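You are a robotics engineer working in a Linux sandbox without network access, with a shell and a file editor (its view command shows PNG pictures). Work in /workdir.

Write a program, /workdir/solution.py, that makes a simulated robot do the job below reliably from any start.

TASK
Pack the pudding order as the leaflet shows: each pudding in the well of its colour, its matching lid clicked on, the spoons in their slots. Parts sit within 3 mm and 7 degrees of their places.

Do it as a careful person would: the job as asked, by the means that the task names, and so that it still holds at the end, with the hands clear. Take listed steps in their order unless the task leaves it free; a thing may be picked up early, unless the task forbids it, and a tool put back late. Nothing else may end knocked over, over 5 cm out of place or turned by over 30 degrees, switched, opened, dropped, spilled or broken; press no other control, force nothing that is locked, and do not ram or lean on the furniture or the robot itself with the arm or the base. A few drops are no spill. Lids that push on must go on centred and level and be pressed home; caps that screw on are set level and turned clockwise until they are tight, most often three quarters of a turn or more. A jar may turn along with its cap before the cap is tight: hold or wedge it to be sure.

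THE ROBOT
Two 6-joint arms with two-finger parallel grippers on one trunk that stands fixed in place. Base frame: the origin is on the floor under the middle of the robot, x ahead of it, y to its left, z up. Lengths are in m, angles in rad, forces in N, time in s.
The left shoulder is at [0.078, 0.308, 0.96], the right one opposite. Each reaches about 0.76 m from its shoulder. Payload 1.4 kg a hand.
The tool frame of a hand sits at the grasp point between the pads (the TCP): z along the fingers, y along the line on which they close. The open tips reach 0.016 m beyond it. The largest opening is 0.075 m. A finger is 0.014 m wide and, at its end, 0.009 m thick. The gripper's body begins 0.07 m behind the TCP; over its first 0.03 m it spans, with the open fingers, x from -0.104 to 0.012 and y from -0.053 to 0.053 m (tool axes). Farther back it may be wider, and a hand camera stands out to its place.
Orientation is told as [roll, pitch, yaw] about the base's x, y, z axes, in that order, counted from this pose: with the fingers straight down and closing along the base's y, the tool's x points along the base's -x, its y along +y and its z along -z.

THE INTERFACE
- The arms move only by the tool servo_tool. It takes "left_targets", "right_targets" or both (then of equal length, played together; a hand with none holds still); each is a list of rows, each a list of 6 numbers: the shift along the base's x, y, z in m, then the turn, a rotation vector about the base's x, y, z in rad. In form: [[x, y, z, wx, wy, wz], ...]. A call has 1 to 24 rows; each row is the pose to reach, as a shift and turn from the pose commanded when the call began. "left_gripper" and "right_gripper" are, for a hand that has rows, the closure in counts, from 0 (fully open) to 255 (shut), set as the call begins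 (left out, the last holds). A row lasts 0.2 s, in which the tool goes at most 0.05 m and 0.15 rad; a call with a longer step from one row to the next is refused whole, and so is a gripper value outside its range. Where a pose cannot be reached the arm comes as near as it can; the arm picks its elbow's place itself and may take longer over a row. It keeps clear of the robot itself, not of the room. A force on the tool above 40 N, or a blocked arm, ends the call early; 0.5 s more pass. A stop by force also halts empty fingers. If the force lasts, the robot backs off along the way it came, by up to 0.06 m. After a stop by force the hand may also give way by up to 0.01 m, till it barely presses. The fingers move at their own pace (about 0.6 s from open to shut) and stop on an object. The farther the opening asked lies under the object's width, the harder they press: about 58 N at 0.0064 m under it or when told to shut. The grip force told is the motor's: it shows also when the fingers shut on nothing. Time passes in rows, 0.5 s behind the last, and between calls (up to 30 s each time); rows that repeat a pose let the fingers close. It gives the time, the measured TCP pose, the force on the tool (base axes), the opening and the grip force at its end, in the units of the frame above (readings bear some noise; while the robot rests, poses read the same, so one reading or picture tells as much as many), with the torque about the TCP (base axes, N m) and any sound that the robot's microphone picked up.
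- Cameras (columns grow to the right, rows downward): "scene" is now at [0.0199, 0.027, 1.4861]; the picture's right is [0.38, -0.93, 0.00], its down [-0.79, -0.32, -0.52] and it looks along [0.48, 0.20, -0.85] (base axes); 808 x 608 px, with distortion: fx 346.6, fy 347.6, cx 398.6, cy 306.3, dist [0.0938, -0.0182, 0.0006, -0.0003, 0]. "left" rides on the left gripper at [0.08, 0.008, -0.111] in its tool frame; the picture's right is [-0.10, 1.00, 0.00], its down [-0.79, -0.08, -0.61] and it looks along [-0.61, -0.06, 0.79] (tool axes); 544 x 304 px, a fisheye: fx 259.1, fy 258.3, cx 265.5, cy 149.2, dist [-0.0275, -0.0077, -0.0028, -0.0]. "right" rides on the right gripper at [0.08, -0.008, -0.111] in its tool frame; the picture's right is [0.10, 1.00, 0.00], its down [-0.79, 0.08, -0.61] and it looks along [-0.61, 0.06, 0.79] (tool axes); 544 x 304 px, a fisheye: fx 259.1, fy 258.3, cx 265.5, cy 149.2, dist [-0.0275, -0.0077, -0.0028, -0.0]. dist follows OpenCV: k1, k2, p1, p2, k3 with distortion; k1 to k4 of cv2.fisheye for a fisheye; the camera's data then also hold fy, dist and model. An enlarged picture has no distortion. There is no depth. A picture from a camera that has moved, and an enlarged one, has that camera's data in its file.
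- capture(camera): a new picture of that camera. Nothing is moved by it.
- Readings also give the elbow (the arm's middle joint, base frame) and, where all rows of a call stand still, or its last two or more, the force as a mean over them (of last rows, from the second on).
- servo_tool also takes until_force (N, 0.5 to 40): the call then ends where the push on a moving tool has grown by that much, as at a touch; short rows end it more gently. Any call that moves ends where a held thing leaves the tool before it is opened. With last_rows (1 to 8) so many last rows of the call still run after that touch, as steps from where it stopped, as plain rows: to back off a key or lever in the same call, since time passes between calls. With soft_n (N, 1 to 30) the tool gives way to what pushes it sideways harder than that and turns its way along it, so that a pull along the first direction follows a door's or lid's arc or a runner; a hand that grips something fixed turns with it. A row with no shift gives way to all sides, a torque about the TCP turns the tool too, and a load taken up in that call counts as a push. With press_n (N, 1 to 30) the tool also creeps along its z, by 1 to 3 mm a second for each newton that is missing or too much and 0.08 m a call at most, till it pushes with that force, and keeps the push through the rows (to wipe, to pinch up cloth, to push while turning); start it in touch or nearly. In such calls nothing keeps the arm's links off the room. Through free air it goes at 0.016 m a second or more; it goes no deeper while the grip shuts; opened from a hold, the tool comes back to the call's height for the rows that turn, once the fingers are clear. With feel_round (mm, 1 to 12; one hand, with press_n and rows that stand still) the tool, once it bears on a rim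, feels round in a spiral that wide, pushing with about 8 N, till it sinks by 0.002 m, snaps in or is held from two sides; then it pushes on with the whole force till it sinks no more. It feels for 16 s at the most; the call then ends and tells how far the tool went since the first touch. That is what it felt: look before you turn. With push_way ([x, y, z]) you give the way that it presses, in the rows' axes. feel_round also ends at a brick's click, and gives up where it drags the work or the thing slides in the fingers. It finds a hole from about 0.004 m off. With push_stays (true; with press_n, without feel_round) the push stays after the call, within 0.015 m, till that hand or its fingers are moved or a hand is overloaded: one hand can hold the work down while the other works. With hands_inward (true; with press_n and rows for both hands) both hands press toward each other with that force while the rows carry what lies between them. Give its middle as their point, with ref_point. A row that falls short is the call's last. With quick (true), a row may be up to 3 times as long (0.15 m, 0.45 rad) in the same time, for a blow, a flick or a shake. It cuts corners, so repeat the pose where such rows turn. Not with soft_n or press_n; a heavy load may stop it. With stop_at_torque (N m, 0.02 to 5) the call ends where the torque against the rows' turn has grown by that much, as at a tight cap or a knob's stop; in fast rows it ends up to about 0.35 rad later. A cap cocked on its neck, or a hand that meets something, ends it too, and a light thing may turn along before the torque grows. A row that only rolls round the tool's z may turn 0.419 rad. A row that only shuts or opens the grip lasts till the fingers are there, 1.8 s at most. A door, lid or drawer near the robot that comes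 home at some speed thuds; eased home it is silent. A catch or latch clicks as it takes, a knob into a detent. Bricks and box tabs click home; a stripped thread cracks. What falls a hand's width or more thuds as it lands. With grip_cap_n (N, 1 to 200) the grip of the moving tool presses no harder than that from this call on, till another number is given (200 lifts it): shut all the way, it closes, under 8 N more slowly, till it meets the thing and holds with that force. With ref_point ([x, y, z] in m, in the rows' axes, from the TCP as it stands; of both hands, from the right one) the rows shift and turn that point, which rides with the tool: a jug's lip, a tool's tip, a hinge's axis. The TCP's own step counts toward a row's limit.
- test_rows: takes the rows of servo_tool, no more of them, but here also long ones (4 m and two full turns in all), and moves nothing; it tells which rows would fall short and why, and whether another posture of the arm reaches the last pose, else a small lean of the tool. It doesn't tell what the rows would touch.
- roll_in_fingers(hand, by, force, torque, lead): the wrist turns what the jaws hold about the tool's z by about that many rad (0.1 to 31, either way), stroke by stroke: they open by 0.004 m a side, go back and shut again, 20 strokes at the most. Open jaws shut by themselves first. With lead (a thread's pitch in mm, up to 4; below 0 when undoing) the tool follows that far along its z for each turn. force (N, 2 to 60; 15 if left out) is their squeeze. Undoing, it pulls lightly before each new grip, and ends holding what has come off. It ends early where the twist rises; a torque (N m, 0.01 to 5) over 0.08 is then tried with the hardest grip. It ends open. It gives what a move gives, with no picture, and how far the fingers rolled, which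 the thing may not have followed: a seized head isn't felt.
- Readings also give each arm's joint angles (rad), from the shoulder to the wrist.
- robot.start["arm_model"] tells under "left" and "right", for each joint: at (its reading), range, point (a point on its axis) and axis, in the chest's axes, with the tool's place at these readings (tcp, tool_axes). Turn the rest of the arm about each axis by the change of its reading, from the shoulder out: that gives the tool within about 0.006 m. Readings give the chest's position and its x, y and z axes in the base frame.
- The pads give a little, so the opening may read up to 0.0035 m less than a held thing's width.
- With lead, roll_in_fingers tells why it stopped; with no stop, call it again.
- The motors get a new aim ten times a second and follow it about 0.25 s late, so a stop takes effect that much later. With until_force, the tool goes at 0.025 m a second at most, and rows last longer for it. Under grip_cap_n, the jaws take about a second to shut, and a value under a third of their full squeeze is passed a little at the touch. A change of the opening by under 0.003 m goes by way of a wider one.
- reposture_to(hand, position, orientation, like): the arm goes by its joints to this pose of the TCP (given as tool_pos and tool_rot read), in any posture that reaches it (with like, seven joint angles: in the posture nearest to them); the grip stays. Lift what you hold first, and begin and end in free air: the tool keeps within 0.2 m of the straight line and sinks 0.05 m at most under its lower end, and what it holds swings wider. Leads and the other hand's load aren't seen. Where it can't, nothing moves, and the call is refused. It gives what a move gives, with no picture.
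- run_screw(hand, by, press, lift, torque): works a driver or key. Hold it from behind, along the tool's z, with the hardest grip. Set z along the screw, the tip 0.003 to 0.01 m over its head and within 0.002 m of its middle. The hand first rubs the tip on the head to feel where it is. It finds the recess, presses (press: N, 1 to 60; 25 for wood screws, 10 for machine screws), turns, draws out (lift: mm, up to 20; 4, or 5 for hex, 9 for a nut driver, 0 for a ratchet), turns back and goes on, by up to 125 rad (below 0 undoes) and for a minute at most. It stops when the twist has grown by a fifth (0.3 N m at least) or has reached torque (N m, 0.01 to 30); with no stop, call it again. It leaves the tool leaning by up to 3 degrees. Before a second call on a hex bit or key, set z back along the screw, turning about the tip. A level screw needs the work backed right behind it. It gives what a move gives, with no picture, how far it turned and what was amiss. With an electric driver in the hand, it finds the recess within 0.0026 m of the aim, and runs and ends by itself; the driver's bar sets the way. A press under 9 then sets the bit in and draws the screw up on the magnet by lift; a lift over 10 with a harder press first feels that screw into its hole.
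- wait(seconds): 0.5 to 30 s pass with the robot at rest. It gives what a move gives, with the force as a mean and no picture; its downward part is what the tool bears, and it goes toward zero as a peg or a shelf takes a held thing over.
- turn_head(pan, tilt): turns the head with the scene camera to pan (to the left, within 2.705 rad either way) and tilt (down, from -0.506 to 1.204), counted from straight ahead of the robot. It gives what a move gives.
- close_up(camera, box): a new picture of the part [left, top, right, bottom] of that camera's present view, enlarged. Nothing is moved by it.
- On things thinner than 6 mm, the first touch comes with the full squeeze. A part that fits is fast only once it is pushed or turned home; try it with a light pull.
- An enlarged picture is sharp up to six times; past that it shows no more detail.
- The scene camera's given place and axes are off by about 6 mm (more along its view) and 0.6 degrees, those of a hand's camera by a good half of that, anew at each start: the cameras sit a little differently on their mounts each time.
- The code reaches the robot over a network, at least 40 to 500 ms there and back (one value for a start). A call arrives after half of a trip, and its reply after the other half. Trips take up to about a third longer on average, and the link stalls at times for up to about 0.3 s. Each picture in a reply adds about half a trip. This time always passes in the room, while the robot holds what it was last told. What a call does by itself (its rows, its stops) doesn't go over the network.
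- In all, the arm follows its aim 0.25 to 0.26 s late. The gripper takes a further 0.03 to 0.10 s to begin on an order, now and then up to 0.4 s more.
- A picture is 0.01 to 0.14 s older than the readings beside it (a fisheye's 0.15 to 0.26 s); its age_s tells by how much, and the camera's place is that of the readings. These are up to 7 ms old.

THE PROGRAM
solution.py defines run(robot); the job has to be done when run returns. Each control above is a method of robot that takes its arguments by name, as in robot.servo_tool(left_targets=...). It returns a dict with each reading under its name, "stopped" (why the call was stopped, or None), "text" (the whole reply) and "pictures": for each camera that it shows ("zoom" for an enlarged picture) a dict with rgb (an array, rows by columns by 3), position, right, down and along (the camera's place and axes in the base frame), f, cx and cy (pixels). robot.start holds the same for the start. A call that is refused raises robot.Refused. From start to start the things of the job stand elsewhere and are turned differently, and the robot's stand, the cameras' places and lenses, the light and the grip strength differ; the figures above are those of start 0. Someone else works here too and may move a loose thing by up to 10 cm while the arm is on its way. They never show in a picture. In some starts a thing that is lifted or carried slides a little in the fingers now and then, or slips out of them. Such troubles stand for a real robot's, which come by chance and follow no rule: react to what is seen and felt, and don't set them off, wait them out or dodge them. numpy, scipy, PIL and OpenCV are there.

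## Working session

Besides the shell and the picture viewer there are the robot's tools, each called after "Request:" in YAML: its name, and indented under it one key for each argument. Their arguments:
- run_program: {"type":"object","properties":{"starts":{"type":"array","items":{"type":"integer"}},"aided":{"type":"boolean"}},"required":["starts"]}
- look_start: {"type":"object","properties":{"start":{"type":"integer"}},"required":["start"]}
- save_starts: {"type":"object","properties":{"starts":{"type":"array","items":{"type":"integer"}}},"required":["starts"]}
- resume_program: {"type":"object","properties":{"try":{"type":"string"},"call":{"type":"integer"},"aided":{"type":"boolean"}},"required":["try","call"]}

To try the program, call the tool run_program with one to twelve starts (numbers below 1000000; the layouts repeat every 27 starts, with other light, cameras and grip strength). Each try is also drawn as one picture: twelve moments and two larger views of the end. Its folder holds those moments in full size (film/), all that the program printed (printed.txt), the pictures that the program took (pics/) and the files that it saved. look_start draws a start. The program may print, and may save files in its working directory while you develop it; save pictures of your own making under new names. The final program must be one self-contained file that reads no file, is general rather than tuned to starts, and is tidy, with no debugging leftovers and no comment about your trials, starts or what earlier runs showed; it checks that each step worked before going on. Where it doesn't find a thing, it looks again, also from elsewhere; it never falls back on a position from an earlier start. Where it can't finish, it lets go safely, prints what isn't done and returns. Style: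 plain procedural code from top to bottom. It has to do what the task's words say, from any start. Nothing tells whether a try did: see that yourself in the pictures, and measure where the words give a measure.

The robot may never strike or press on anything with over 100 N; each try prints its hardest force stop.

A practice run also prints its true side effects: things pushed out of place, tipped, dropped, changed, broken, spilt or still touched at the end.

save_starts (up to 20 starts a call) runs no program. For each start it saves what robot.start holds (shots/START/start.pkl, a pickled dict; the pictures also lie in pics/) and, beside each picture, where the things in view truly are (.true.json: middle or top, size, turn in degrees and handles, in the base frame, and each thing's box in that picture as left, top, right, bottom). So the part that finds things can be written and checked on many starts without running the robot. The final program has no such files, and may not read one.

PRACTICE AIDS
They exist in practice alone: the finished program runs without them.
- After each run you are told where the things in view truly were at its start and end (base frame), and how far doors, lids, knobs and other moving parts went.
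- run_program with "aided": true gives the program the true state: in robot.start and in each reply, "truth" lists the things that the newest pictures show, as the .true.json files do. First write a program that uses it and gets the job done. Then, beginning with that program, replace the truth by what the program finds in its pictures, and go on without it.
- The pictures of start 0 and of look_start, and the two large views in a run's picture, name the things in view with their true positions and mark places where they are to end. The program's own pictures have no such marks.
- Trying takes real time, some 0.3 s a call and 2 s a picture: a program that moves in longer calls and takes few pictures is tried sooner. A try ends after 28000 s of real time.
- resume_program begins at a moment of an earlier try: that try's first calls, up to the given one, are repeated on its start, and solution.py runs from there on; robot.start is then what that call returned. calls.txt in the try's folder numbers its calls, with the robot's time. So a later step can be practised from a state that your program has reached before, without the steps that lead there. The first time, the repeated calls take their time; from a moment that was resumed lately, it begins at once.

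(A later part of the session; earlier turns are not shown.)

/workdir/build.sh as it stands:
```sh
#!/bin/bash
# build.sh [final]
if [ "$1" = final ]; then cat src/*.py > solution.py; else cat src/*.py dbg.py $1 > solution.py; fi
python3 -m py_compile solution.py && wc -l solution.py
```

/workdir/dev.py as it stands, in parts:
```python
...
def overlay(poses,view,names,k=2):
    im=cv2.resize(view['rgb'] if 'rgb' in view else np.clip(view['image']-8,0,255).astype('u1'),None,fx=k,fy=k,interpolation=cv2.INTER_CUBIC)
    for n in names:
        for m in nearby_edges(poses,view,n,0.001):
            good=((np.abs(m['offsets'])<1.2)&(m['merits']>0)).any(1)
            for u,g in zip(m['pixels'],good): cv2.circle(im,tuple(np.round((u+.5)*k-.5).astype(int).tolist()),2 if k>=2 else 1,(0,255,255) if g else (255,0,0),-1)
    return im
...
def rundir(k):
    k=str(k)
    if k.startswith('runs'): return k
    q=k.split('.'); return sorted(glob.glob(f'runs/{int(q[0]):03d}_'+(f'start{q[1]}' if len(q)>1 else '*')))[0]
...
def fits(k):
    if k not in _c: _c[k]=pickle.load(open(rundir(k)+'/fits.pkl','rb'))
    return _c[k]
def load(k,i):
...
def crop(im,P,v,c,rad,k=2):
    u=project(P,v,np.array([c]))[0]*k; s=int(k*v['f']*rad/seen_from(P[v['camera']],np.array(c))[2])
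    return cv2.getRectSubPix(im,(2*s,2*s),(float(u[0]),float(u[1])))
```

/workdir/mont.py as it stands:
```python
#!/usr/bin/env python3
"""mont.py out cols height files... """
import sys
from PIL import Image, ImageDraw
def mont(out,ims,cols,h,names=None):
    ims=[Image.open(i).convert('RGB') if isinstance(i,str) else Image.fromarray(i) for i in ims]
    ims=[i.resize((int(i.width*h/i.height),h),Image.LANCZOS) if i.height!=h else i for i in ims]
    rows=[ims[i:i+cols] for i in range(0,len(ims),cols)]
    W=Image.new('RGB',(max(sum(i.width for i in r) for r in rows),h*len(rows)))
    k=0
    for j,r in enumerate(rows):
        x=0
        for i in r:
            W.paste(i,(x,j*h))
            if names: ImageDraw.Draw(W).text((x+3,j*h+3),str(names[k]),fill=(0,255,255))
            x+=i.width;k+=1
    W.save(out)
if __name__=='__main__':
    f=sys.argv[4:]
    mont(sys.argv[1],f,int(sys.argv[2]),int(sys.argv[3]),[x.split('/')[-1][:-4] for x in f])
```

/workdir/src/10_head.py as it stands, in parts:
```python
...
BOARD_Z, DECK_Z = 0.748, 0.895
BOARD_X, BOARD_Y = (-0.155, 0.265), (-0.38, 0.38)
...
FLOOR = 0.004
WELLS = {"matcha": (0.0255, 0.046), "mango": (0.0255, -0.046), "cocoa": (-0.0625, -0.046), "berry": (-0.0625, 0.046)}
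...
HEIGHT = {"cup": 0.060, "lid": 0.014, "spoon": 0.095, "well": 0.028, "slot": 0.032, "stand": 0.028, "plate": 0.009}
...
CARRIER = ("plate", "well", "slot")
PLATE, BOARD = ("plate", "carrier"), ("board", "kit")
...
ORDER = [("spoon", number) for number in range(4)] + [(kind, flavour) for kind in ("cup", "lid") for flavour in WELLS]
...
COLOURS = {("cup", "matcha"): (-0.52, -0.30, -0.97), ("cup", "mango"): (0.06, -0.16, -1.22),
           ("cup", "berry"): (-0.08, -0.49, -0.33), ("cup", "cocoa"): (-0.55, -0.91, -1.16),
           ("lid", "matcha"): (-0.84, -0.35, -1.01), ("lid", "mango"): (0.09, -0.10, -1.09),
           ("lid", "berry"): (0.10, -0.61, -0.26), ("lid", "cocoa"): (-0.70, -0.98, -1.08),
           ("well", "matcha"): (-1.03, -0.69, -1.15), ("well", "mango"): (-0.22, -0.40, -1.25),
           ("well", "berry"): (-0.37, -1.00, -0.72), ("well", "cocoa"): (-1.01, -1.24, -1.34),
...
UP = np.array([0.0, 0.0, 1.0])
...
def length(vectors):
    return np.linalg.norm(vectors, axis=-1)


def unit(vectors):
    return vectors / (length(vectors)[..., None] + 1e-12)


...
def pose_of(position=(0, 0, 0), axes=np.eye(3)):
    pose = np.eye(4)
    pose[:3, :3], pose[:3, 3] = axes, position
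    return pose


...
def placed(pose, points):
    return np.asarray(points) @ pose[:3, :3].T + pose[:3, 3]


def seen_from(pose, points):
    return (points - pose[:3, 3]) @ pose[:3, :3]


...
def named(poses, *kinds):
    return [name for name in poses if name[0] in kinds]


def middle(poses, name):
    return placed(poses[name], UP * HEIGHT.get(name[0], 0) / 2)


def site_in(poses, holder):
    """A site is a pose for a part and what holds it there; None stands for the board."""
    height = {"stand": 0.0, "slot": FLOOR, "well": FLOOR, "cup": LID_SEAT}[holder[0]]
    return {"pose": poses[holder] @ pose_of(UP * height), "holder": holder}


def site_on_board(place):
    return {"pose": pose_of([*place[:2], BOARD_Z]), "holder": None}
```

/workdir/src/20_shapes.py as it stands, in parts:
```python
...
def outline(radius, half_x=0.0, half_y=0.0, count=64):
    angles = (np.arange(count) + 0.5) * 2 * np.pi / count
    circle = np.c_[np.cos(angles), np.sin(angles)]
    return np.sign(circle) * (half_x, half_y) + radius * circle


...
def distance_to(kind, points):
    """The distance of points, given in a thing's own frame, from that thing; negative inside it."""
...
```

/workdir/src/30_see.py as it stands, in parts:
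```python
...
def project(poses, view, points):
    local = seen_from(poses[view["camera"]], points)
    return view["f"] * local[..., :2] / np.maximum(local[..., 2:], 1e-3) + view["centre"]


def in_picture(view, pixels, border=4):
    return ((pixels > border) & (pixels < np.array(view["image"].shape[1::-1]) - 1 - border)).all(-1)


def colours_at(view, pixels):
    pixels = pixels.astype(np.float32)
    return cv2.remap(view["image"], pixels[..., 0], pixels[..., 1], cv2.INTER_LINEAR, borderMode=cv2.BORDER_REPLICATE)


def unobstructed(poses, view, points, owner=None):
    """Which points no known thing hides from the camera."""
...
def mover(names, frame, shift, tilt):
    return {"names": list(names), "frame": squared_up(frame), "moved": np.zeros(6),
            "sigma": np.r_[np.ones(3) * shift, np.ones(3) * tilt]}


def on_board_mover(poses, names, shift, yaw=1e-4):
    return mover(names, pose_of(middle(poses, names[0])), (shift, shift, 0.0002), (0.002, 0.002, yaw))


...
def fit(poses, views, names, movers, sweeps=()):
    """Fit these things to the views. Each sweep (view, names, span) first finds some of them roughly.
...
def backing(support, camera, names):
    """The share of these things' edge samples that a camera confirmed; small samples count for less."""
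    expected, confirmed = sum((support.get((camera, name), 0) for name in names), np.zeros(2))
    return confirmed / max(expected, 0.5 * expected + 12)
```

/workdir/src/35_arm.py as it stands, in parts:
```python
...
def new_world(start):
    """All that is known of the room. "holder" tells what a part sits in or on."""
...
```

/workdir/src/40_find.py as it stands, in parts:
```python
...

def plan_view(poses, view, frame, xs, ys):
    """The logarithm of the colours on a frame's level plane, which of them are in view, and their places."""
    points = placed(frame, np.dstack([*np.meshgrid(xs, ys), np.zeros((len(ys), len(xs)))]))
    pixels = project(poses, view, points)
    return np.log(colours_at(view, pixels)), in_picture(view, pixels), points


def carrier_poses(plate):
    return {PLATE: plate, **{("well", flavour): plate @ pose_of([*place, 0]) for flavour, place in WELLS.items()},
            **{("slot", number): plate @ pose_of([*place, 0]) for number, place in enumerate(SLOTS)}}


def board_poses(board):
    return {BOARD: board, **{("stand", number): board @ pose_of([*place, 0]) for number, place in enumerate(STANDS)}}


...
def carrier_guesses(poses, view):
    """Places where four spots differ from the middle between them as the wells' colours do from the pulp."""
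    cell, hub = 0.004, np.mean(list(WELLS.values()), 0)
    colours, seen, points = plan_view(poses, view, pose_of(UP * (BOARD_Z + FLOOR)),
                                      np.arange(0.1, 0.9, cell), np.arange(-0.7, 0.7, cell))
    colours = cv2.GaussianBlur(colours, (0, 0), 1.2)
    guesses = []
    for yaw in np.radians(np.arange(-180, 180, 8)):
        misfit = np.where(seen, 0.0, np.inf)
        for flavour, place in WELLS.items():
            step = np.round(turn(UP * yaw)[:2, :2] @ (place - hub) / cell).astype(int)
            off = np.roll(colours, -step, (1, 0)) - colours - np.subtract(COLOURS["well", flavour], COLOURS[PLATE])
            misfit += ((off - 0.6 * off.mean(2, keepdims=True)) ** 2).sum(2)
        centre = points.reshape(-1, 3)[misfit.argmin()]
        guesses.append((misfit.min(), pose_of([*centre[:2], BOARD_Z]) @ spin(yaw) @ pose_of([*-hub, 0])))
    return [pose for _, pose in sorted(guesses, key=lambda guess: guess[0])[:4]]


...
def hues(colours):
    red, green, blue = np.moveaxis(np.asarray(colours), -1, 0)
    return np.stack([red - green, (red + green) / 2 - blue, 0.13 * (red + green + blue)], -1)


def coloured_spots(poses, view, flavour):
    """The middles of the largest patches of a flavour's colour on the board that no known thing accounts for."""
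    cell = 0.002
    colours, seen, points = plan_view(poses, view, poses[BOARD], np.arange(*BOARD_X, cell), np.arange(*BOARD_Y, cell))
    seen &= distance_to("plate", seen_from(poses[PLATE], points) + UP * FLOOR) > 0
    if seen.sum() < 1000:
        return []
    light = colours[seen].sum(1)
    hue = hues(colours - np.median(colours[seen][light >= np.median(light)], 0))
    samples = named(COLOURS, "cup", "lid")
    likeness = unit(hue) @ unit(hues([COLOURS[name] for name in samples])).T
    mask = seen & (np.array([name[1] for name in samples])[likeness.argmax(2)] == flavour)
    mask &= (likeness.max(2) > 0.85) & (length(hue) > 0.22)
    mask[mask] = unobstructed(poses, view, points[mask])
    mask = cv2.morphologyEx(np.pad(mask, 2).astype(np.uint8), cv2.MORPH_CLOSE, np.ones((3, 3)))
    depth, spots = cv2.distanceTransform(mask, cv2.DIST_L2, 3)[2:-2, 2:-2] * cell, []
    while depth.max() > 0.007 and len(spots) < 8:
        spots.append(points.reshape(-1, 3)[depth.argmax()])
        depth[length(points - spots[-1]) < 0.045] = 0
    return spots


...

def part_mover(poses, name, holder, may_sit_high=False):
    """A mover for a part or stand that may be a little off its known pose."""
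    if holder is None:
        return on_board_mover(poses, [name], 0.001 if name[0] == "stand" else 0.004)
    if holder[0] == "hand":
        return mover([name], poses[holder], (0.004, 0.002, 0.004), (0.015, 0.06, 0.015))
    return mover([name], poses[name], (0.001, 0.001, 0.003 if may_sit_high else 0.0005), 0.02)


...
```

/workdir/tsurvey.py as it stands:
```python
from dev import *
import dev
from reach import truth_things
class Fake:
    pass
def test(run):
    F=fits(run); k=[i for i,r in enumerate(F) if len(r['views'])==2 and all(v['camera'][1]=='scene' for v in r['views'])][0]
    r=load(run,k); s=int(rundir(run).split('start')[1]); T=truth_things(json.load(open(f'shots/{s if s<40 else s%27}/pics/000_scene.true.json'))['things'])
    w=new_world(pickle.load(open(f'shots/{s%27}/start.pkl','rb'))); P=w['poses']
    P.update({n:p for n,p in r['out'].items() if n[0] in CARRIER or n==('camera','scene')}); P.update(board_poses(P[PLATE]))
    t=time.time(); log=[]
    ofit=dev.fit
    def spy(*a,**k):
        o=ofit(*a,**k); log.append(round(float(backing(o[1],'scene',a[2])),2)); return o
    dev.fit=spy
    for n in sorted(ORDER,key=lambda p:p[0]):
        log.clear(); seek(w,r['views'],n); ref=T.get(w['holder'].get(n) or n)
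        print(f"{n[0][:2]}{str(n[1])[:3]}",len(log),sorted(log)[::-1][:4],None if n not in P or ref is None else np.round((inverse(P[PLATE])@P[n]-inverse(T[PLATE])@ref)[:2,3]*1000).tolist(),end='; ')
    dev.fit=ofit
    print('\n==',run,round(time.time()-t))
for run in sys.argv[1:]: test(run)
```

View /workdir/tmp/a.png

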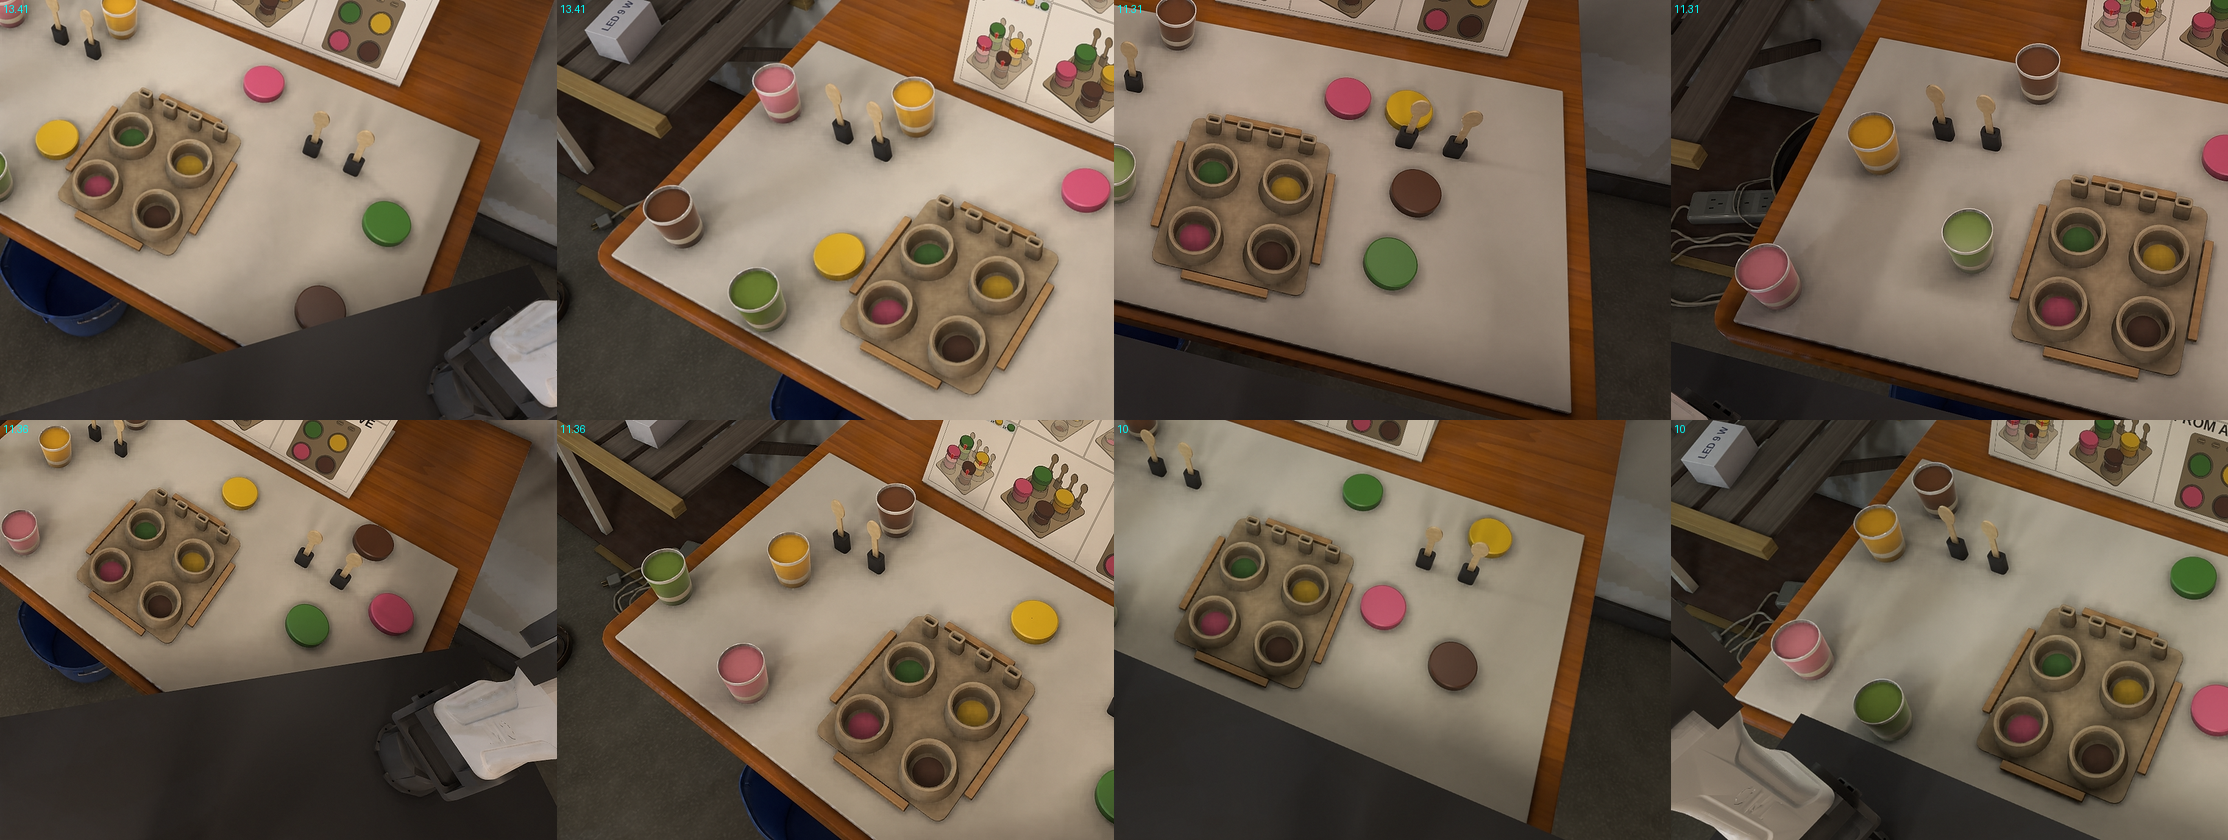

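```bash
cd /workdir && export OMP_NUM_THREADS=1 OPENBLAS_NUM_THREADS=1 && python3 - <<'E'
s=open('src/40_find.py').read()
a=s.index('def coloured_spots'); b=s.index('def part_mover(')
new='''def board_grid(poses, cell):
    """A grid of points on the board, and which of them lie clear of the carrier."""
    xs, ys = np.meshgrid(np.arange(*BOARD_X, cell), np.arange(*BOARD_Y, cell))
    points = placed(poses[BOARD], np.dstack([xs, ys, 0 * xs]))
    return points, distance_to("plate", seen_from(poses[PLATE], points) + UP * FLOOR) > 0


def has_flavour(poses, view, points, flavour):
    """At which points of a grid the view shows a flavour's colour, judged against the colour of the board."""
    grid, bare = board_grid(poses, 0.008)
    pixels = project(poses, view, grid)
    board = np.log(colours_at(view, pixels))[bare & in_picture(view, pixels)]
    if len(board) < 50:
        return np.zeros(points.shape[:2], bool)
    white, pixels = np.median(board[board.sum(1) >= np.median(board.sum(1))], 0), project(poses, view, points)
    hue, samples = hues(np.log(colours_at(view, pixels)) - white), named(COLOURS, "cup", "lid")
    likeness = unit(hue) @ unit(hues([COLOURS[name] for name in samples])).T
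    return ((np.array([name[1] for name in samples])[likeness.argmax(2)] == flavour)
            & (likeness.max(2) > 0.85) & (length(hue) > 0.22) & in_picture(view, pixels))


def coloured_spots(poses, view, flavour):
    """The middles of the largest patches of a flavour's colour on the board that no known thing accounts for."""
    cell = 0.002
    points, mask = board_grid(poses, cell)
    mask &= has_flavour(poses, view, points, flavour)
    mask[mask] = unobstructed(poses, view, points[mask])
    mask = cv2.morphologyEx(np.pad(mask, 2).astype(np.uint8), cv2.MORPH_CLOSE, np.ones((3, 3)))
    depth, spots = cv2.distanceTransform(mask, cv2.DIST_L2, 3)[2:-2, 2:-2] * cell, []
    while depth.max() > 0.007 and len(spots) < 8:
        spots.append(points.reshape(-1, 3)[depth.argmax()])
        depth[length(points - spots[-1]) < 0.045] = 0
    return spots


def colour_is_right(poses, view, name):
    """Whether most of what shows of a cup's or lid's top has the colour of its flavour."""
    points = placed(poses[name], [(x, y, 0.92 * HEIGHT[name[0]]) for radius in (0.008, 0.016) for x, y in outline(radius, count=16)])
    points = points[in_picture(view, project(poses, view, points)) & unobstructed(poses, view, points, name)]
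    return len(points) > 3 and has_flavour(poses, view, points[None], name[1]).mean() > 0.5


def likely_sites(world, view, name):
    """Where a missing part may be: on a spot of its colour, or in a free holder that takes it."""
    poses, (kind, label) = world["poses"], name
    eye, holders = poses[view["camera"]][:3, 3], {"spoon": named(poses, "stand", "slot"), "cup": named(poses, "well")}
    return ([site_on_board(spot + (eye - spot) * 0.7 * HEIGHT[kind] / (eye[2] - spot[2]))
             for spot in (coloured_spots(poses, view, label) if kind != "spoon" else ())]
            + [site_in(poses, holder) for holder in holders.get(kind, {("cup", label)} & world["done"])
               if holder not in world["holder"].values()])


def seek(world, views, name):
    """Try a missing part at each likely site, and note it at the one that the views bear out best."""
    poses, best = world["poses"], 0.7
    for view, site in [(view, site) for view in views for site in likely_sites(world, view, name)]:
        tried, loose = {**poses, name: site["pose"]}, not site["holder"]
        movers = [on_board_mover(tried, [name], 0.03) if loose else part_mover(tried, name, site["holder"], True),
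                  mover([view["camera"]], poses[view["camera"]], 0.003 if loose else 0.001, 1e-4)]
        tried, support = fit(tried, [view], [name], movers, [(view, [name], 0.03)] * loose)
        share = backing(support, view["camera"][1], [name])
        if share > best and (name[0] == "spoon" or colour_is_right(tried, view, name)):
            best, poses[name], world["holder"][name] = share, tried[name], site["holder"]
        if best > 0.9:
            break


'''
s=s[:a]+new+s[b:]
a=s.index('def plan_view'); b=s.index('def carrier_poses')
s=s[:a]+s[b:]
old=s[s.index('    colours, seen, points = plan_view(poses, view, pose_of(UP * (BOARD_Z + FLOOR)),'):s.index('    guesses = []\n')]
s=s.replace(old,'''    points = np.dstack(np.broadcast_arrays(*np.meshgrid(np.arange(0.1, 0.9, cell), np.arange(-0.7, 0.7, cell)), BOARD_Z + FLOOR))
    pixels = project(poses, view, points)
    colours, seen = cv2.GaussianBlur(np.log(colours_at(view, pixels)), (0, 0), 1.2), in_picture(view, pixels)
''')
open('src/40_find.py','w').write(s)
E
grep -n plan_view src/*.py; python3 tsurvey.py 13.39 13.41 11.31 11.36 10
```

```text
cumat 1 [0.96] [-0.0, 1.0]; cuman 9 [0.91, 0.87, 0.85, 0.53] [1.0, 0.0]; cucoc 2 [0.92, 0.67] [1.0, 1.0]; cuber 7 [0.96, 0.61, 0.51, 0.48] [-1.0, -1.0]; limat 1 [0.9] None; liman 1 [0.95] [1.0, 0.0]; licoc 1 [0.98] [2.0, 0.0]; liber 1 [0.94] [0.0, 0.0]; sp0 7 [1.0, 0.8, 0.34, 0.25] [0.0, -0.0]; sp1 12 [0.97, 0.8, 0.55, 0.34] [0.0, -0.0]; sp2 11 [0.99, 0.8, 0.55, 0.34] [0.0, -0.0]; sp3 10 [0.55, 0.34, 0.3, 0.25] None; 
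== 13.39 8
cumat 10 [0.83, 0.59, 0.46, 0.44] [0.0, 1.0]; cuman 11 [0.91, 0.88, 0.61, 0.52] [2.0, 1.0]; cucoc 6 [0.91, 0.69, 0.54, 0.52] [1.0, 1.0]; cuber 6 [0.99, 0.96, 0.57, 0.38] [-1.0, -1.0]; limat 1 [0.94] [1.0, -1.0]; liman 7 [0.89, 0.85, 0.44, 0.39] [1.0, 1.0]; licoc 1 [0.94] [-0.0, -1.0]; liber 0 [] None; sp0 5 [1.0, 0.2, 0.08, 0.06] [0.0, 0.0]; sp1 5 [0.97, 0.2, 0.08, 0.06] [-0.0, 0.0]; sp2 5 [0.99, 0.2, 0.08, 0.06] [0.0, -0.0]; sp3 5 [0.97, 0.2, 0.08, 0.06] [0.0, -0.0]; 
== 13.41 10
cumat 2 [0.94, 0.52] [1.0, 0.0]; cuman 11 [0.64, 0.5, 0.46, 0.45] None; cucoc 2 [0.92, 0.47] [1.0, -0.0]; cuber 6 [0.97, 0.49, 0.44, 0.43] [0.0, -1.0]; limat 1 [0.97] [2.0, -1.0]; liman 3 [0.89, 0.33, 0.19] [1.0, -0.0]; licoc 1 [0.99] [1.0, 0.0]; liber 2 [0.89, 0.88] [1.0, -0.0]; sp0 6 [1.0, 0.13, 0.07, 0.06] [0.0, -0.0]; sp1 6 [0.97, 0.13, 0.07, 0.06] [0.0, 0.0]; sp2 6 [0.99, 0.13, 0.07, 0.06] [0.0, 0.0]; sp3 10 [0.99, 0.13, 0.08, 0.07] [0.0, -0.0]; 
== 11.31 8
cumat 6 [0.99, 0.64, 0.56, 0.56] [-1.0, -0.0]; cuman 2 [0.96, 0.44] [1.0, 1.0]; cucoc 6 [0.92, 0.67, 0.58, 0.54] [1.0, 1.0]; cuber 2 [0.93, 0.43] [0.0, 1.0]; limat 1 [0.98] [1.0, 0.0]; liman 1 [0.92] [1.0, 0.0]; licoc 1 [0.94] [2.0, 0.0]; liber 1 [0.89] [1.0, -1.0]; sp0 6 [0.96, 0.74, 0.32, 0.31] [0.0, 0.0]; sp1 6 [0.97, 0.74, 0.32, 0.31] [0.0, 0.0]; sp2 6 [0.93, 0.74, 0.32, 0.31] [0.0, 0.0]; sp3 10 [1.0, 0.74, 0.32, 0.31] [0.0, -0.0]; 
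== 11.36 8
cumat 11 [0.9, 0.56, 0.49, 0.49] [1.0, 1.0]; cuman 14 [0.78, 0.53, 0.47, 0.45] None; cucoc 15 [0.96, 0.96, 0.78, 0.78] [2.0, 1.0]; cuber 6 [0.96, 0.55, 0.47, 0.46] [0.0, -0.0]; limat 1 [0.94] [2.0, 0.0]; liman 4 [0.86, 0.45, 0.38, 0.38] [2.0, -0.0]; licoc 1 [0.98] [2.0, -0.0]; liber 2 [0.89, 0.84] [2.0, 0.0]; sp0 5 [0.99, 0.2, 0.2, 0.2] [0.0, 0.0]; sp1 5 [1.0, 0.2, 0.2, 0.2] [0.0, 0.0]; sp2 5 [0.99, 0.2, 0.2, 0.2] [0.0, 0.0]; sp3 5 [0.96, 0.2, 0.2, 0.2] [0.0, -0.0]; 
== 10 13
```

```bash
cd /workdir && export OMP_NUM_THREADS=1 OPENBLAS_NUM_THREADS=1 && cat > tmp/sv2.py <<'E'
import sys; sys.path.insert(0,'.')
from dev import *
ims=[];nms=[]
C={'matcha':(0,200,0),'mango':(255,220,0),'cocoa':(110,60,20),'berry':(255,80,160)}
for run in sys.argv[1:]:
    F=fits(run); k=[i for i,r in enumerate(F) if len(r['views'])==2 and all(v['camera'][1]=='scene' for v in r['views'])][0]
    r=load(run,k); P={n:p for n,p in r['out'].items() if n[0] in CARRIER or n==('camera','scene')}; P.update(board_poses(P[PLATE]))
    for v in r['views']:
        pts,bare=board_grid(P,0.002); raw=(colours_at(v,project(P,v,pts))-8).clip(0,255).astype('u1'); im=np.full_like(raw,230)
        for f in WELLS: im[has_flavour(P,v,pts,f)]=C[f]
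        for f in WELLS:
            for s in coloured_spots(P,v,f):
                i=np.unravel_index(length(pts-s).argmin(),bare.shape); cv2.circle(raw,(int(i[1]),int(i[0])),3,C[f][::1],-1); cv2.circle(raw,(int(i[1]),int(i[0])),4,(0,0,255),1)
        ims.append(np.hstack([raw,im])); nms.append(run)
mont('tmp/a.png',ims,4,450,nms)
E
python3 tmp/sv2.py 13.39 13.41 11.31 10
```

```text
(no output)
```

View /workdir/tmp/a.png

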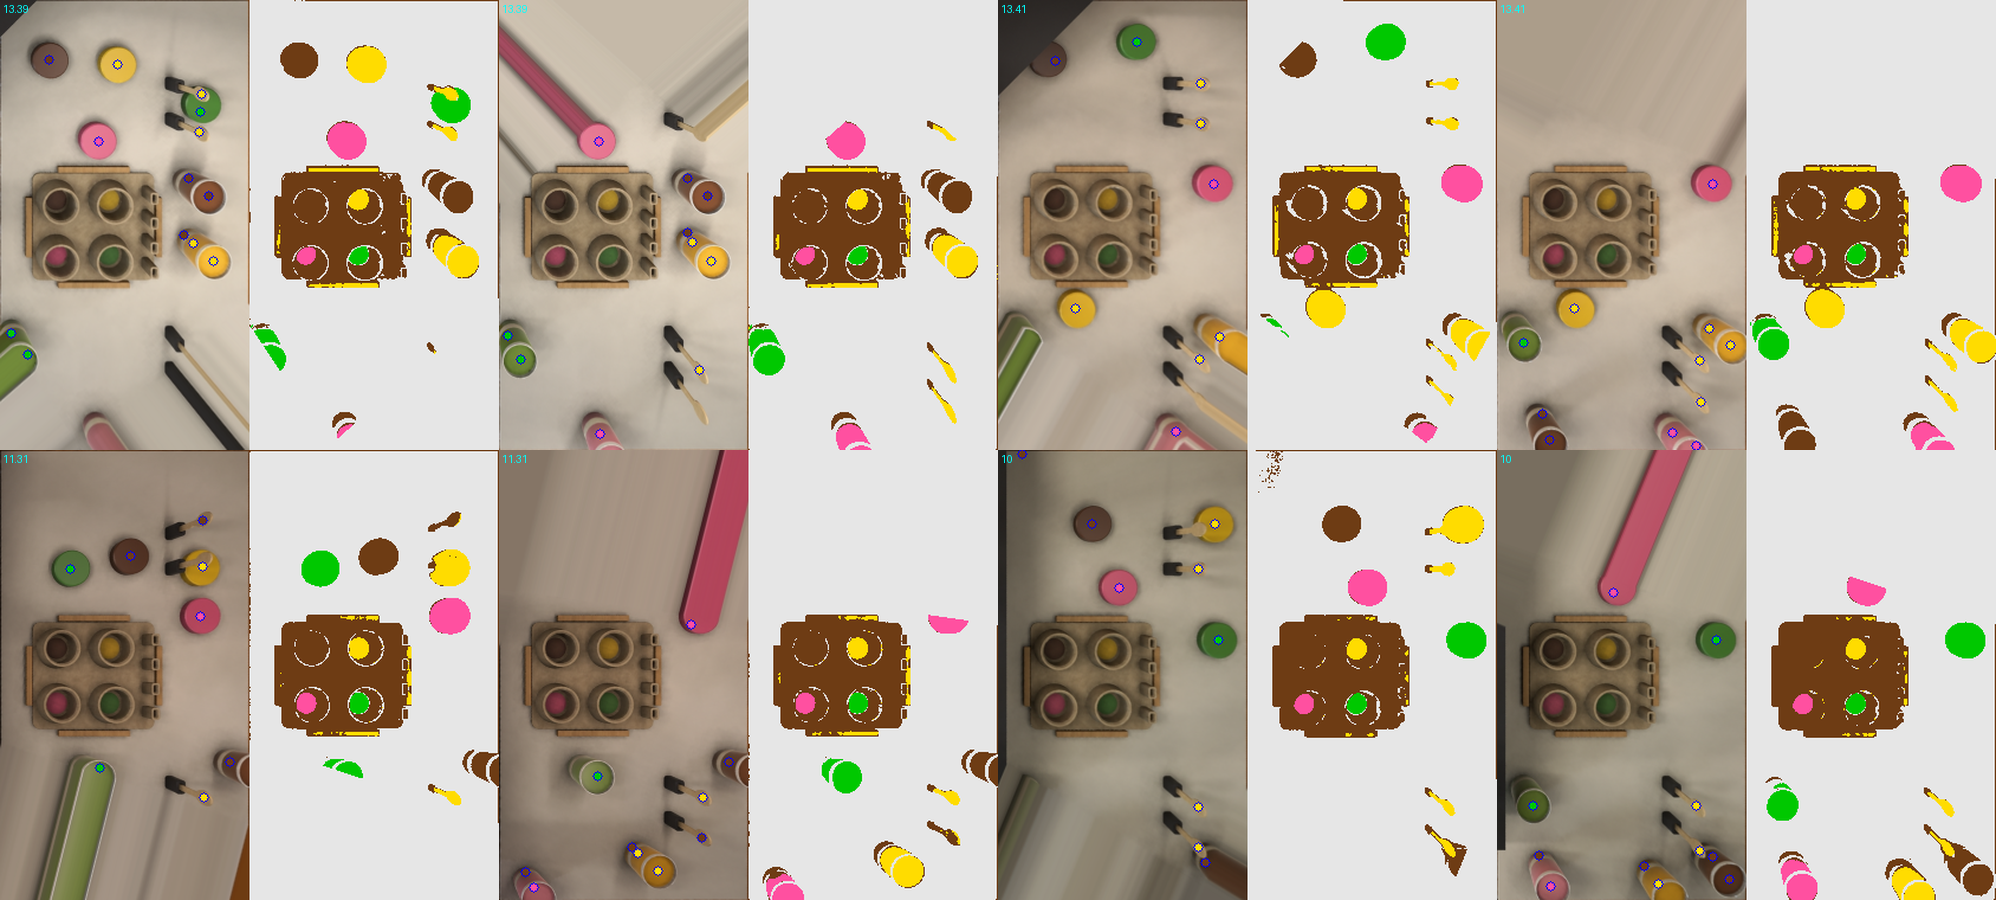

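```bash
cd /workdir && export OMP_NUM_THREADS=1 OPENBLAS_NUM_THREADS=1 && cat > tmp/sv3.py <<'E'
import sys; sys.path.insert(0,'.')
from dev import *
import dev
ims=[];nms=[]
for run,want in [('11.31',('cup','mango')),('10',('cup','mango')),('13.39',('spoon',3)),('13.41',('lid','berry'))]:
    F=fits(run); k=[i for i,r in enumerate(F) if len(r['views'])==2 and all(v['camera'][1]=='scene' for v in r['views'])][0]
    r=load(run,k); s=int(rundir(run).split('start')[1])
    w=new_world(pickle.load(open(f'shots/{s%27}/start.pkl','rb'))); P=w['poses']
    P.update({n:p for n,p in r['out'].items() if n[0] in CARRIER or n==('camera','scene')}); P.update(board_poses(P[PLATE]))
    ofit=dev.fit; log=[]
    def spy(*a,**k):
        o=ofit(*a,**k); log.append((round(float(backing(o[1],'scene',a[2])),2),a[0],o[0],a[1][0])); return o
    dev.fit=spy
    for n in sorted(ORDER,key=lambda p:p[0]):
        log.clear(); seek(w,r['views'],n)
        if n==want: break
    dev.fit=ofit
    print(run,[(l[0],np.round(l[1][want][:3,3],3).tolist(),np.round(l[2][want][:3,3],3).tolist()) for l in log], 'old',r['out'].get(want)[:3,3])
    print({n:np.round(P[n][:3,3],3).tolist() for n in named(P,'cup','lid')})
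    for l in sorted(log,key=lambda l:-l[0])[:3]:
        ims.append(crop(overlay(l[2],l[3],[want]),l[2],l[3],middle(l[2],want),0.08)); nms.append(f'{run} {l[0]}')
mont('tmp/a.png',ims,5,330,nms)
E
python3 tmp/sv3.py
```

```text
Traceback (most recent call last):
  File "/workdir/tmp/sv3.py", line 18, in <module>
    print(run,[(l[0],np.round(l[1][want][:3,3],3).tolist(),np.round(l[2][want][:3,3],3).tolist()) for l in log], 'old',r['out'].get(want)[:3,3])
                                                                                                                       ~~~~~~~~~~~~~~~~~~^^^^^^
TypeError: 'NoneType' object is not subscriptable
```

View /workdir/tmp/a.png

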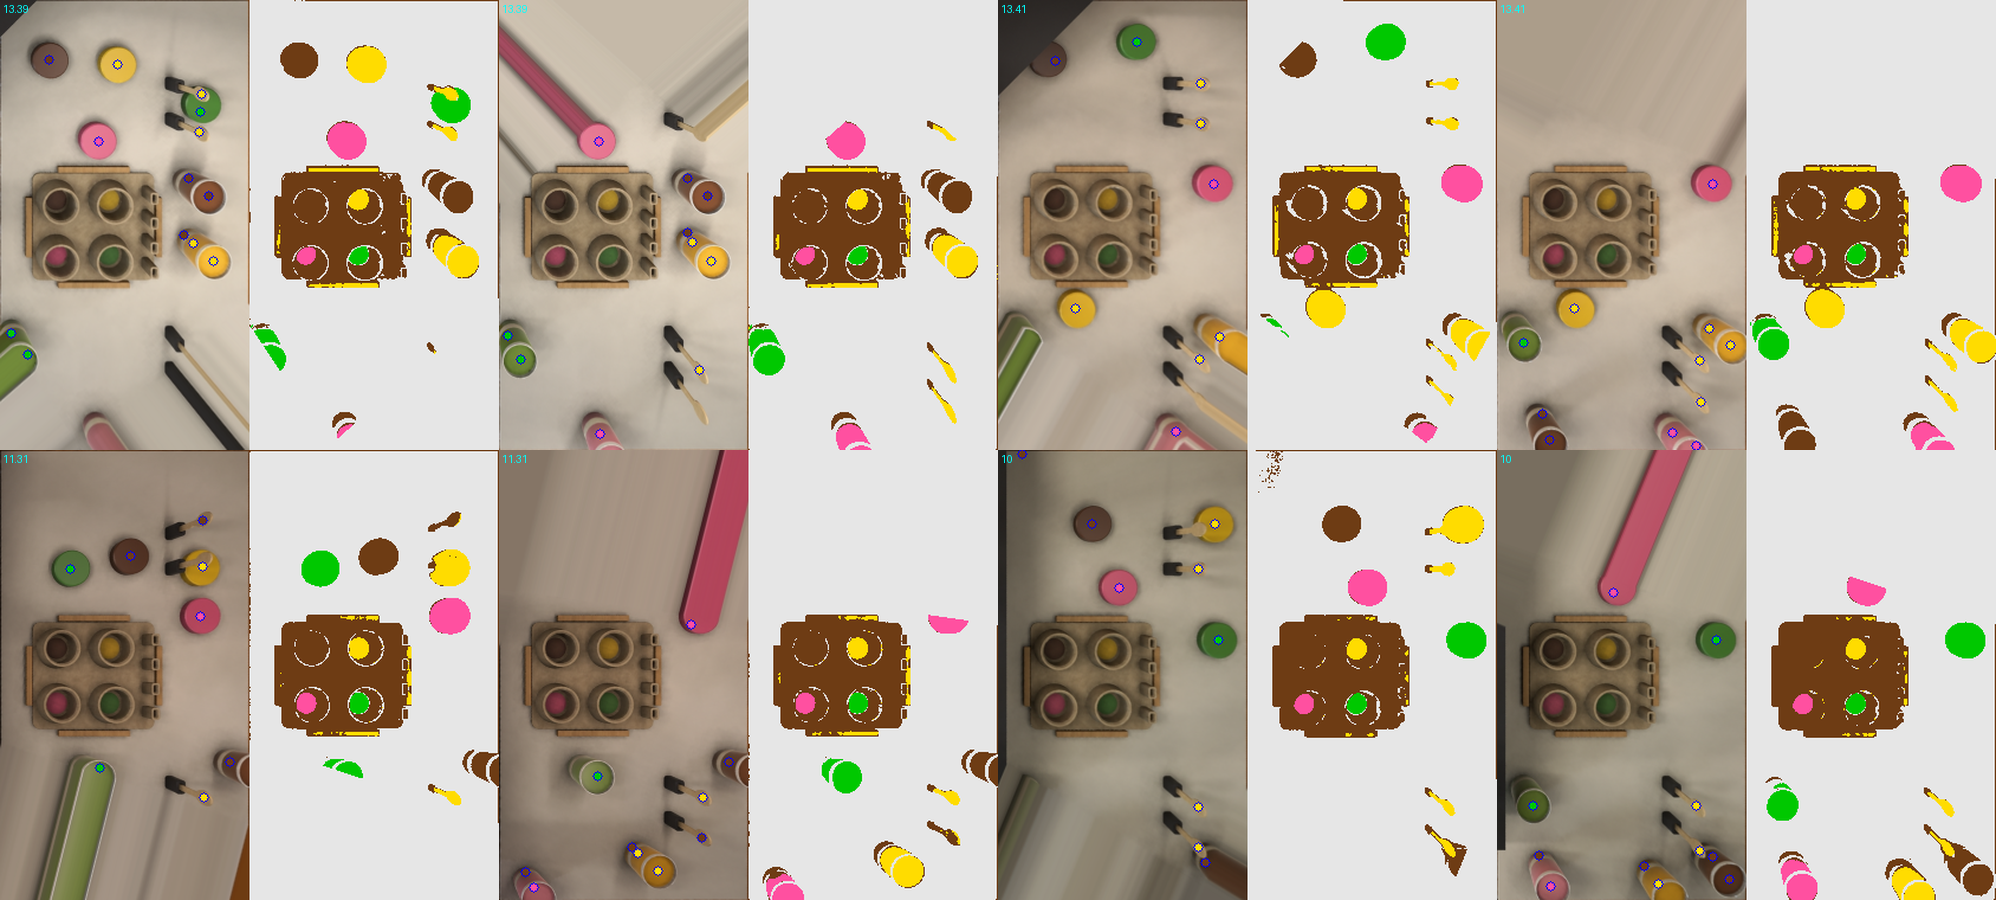

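```bash
cd /workdir && export OMP_NUM_THREADS=1 OPENBLAS_NUM_THREADS=1 && sed -i "s/, 'old',r\['out'\].get(want)\[:3,3\])/)/" tmp/sv3.py && python3 tmp/sv3.py
```

```text
11.31 [(0.64, [0.553, -0.113, 0.748], [0.529, -0.11, 0.748]), (0.22, [0.547, 0.255, 0.748], [0.575, 0.244, 0.748]), (0.39, [0.413, 0.107, 0.752], [0.413, 0.107, 0.751]), (0.43, [0.413, 0.015, 0.752], [0.413, 0.015, 0.752]), (0.43, [0.325, 0.015, 0.752], [0.325, 0.015, 0.752]), (0.5, [0.325, 0.107, 0.752], [0.325, 0.107, 0.752]), (0.25, [0.547, 0.255, 0.748], [0.516, 0.258, 0.748]), (0.3, [0.413, 0.107, 0.752], [0.413, 0.107, 0.752]), (0.4, [0.413, 0.015, 0.752], [0.413, 0.015, 0.751]), (0.46, [0.325, 0.015, 0.752], [0.325, 0.015, 0.752]), (0.45, [0.325, 0.107, 0.752], [0.325, 0.107, 0.752])]
{('cup', 'matcha'): [0.368, 0.216, 0.748]}
10 [(0.39, [0.51, -0.042, 0.748], [0.499, -0.04, 0.748]), (0.35, [0.484, 0.029, 0.748], [0.461, 0.0, 0.748]), (0.32, [0.485, 0.408, 0.748], [0.476, 0.424, 0.748]), (0.32, [0.485, 0.473, 0.748], [0.504, 0.487, 0.748]), (0.45, [0.355, 0.256, 0.752], [0.355, 0.256, 0.751]), (0.53, [0.354, 0.164, 0.752], [0.354, 0.164, 0.751]), (0.47, [0.266, 0.164, 0.752], [0.266, 0.164, 0.751]), (0.45, [0.267, 0.256, 0.752], [0.267, 0.256, 0.751]), (0.32, [0.483, 0.407, 0.748], [0.477, 0.425, 0.748]), (0.78, [0.489, 0.478, 0.748], [0.524, 0.513, 0.748]), (0.43, [0.355, 0.256, 0.752], [0.355, 0.256, 0.75]), (0.42, [0.354, 0.164, 0.752], [0.354, 0.164, 0.751]), (0.4, [0.266, 0.164, 0.752], [0.266, 0.164, 0.751]), (0.42, [0.267, 0.256, 0.752], [0.266, 0.256, 0.751])]
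{('cup', 'matcha'): [0.219, 0.399, 0.748]}
13.39 [(0.15, [0.635, 0.034, 0.752], [0.635, 0.034, 0.752]), (0.24, [0.606, 0.006, 0.752], [0.606, 0.006, 0.752]), (0.34, [0.578, -0.023, 0.752], [0.578, -0.022, 0.752]), (0.25, [0.55, -0.051, 0.752], [0.55, -0.052, 0.752]), (0.55, [0.453, -0.209, 0.748], [0.453, -0.208, 0.748]), (0.08, [0.635, 0.034, 0.752], [0.635, 0.034, 0.752]), (0.14, [0.606, 0.006, 0.752], [0.606, 0.006, 0.752]), (0.3, [0.578, -0.023, 0.752], [0.578, -0.023, 0.752]), (0.18, [0.55, -0.051, 0.752], [0.55, -0.051, 0.752]), (0.0, [0.453, -0.209, 0.748], [0.453, -0.209, 0.748])]
{('cup', 'matcha'): [0.561, 0.277, 0.748], ('cup', 'mango'): [0.666, -0.045, 0.748], ('cup', 'cocoa'): [0.589, -0.111, 0.748], ('cup', 'berry'): [0.77, 0.286, 0.748], ('lid', 'mango'): [0.365, -0.168, 0.748], ('lid', 'cocoa'): [0.28, -0.093, 0.748], ('lid', 'berry'): [0.431, -0.054, 0.748]}
13.41 []
{('cup', 'matcha'): [0.479, 0.115, 0.748], ('cup', 'mango'): [0.712, -0.112, 0.748], ('cup', 'cocoa'): [0.619, 0.197, 0.748], ('cup', 'berry'): [0.781, 0.053, 0.748], ('lid', 'matcha'): [0.285, -0.363, 0.748], ('lid', 'mango'): [0.531, 0.023, 0.748], ('lid', 'cocoa'): [0.2, -0.237, 0.748]}
```

```bash
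cd /workdir && export OMP_NUM_THREADS=1 OPENBLAS_NUM_THREADS=1 && sed -i "s/if n\[0\] in CARRIER or n==('camera','scene')})/if n[0] in CARRIER+('finger',) or n==('camera','scene')})/; s/for n in sorted(ORDER,key=lambda p:p\[0\]):/for n in sorted(ORDER,key=lambda p:p[0])*2:\n        if n in P: continue/" tsurvey.py tmp/sv3.py && python3 tsurvey.py 13.39 13.41 11.31 11.36 10 9.7 8 | tr ';' '\n' | grep -v '\[0\.9.*\] \[' | grep -v '\[1\.0.*\] \['
```

```text
 limat 1 [0.86] [2.0, 0.0]
 
== 13.39 9
 liman 7 [0.89, 0.85, 0.44, 0.39] [1.0, 1.0]
 
== 13.41 12
 liman 3 [0.89, 0.31, 0.25] [2.0, -0.0]
 liber 2 [0.89, 0.88] [1.0, -0.0]
 
== 11.31 8
 liber 1 [0.89] [1.0, -1.0]
 
== 11.36 7
 liman 4 [0.86, 0.45, 0.38, 0.38] [2.0, -0.0]
 liber 2 [0.89, 0.84] [2.0, 0.0]
 
== 10 12
cumat 12 [0.85, 0.85, 0.48, 0.44] [1.0, 1.0]
 cuman 14 [0.86, 0.86, 0.53, 0.45] [0.0, 1.0]
 limat 1 [0.84] [2.0, -0.0]
 liber 2 [0.89, 0.86] [2.0, 1.0]
 
== 9.7 11
cumat 11 [0.89, 0.6, 0.54, 0.47] [1.0, 1.0]
 liman 4 [0.85, 0.4, 0.38, 0.37] [2.0, -0.0]
 liber 2 [0.89, 0.84] [1.0, 0.0]
 
== 8 11
```

```bash
cd /workdir && sed -i '/^import contextlib/d' src/10_head.py && ./build.sh
```

```text
1600 solution.py
```

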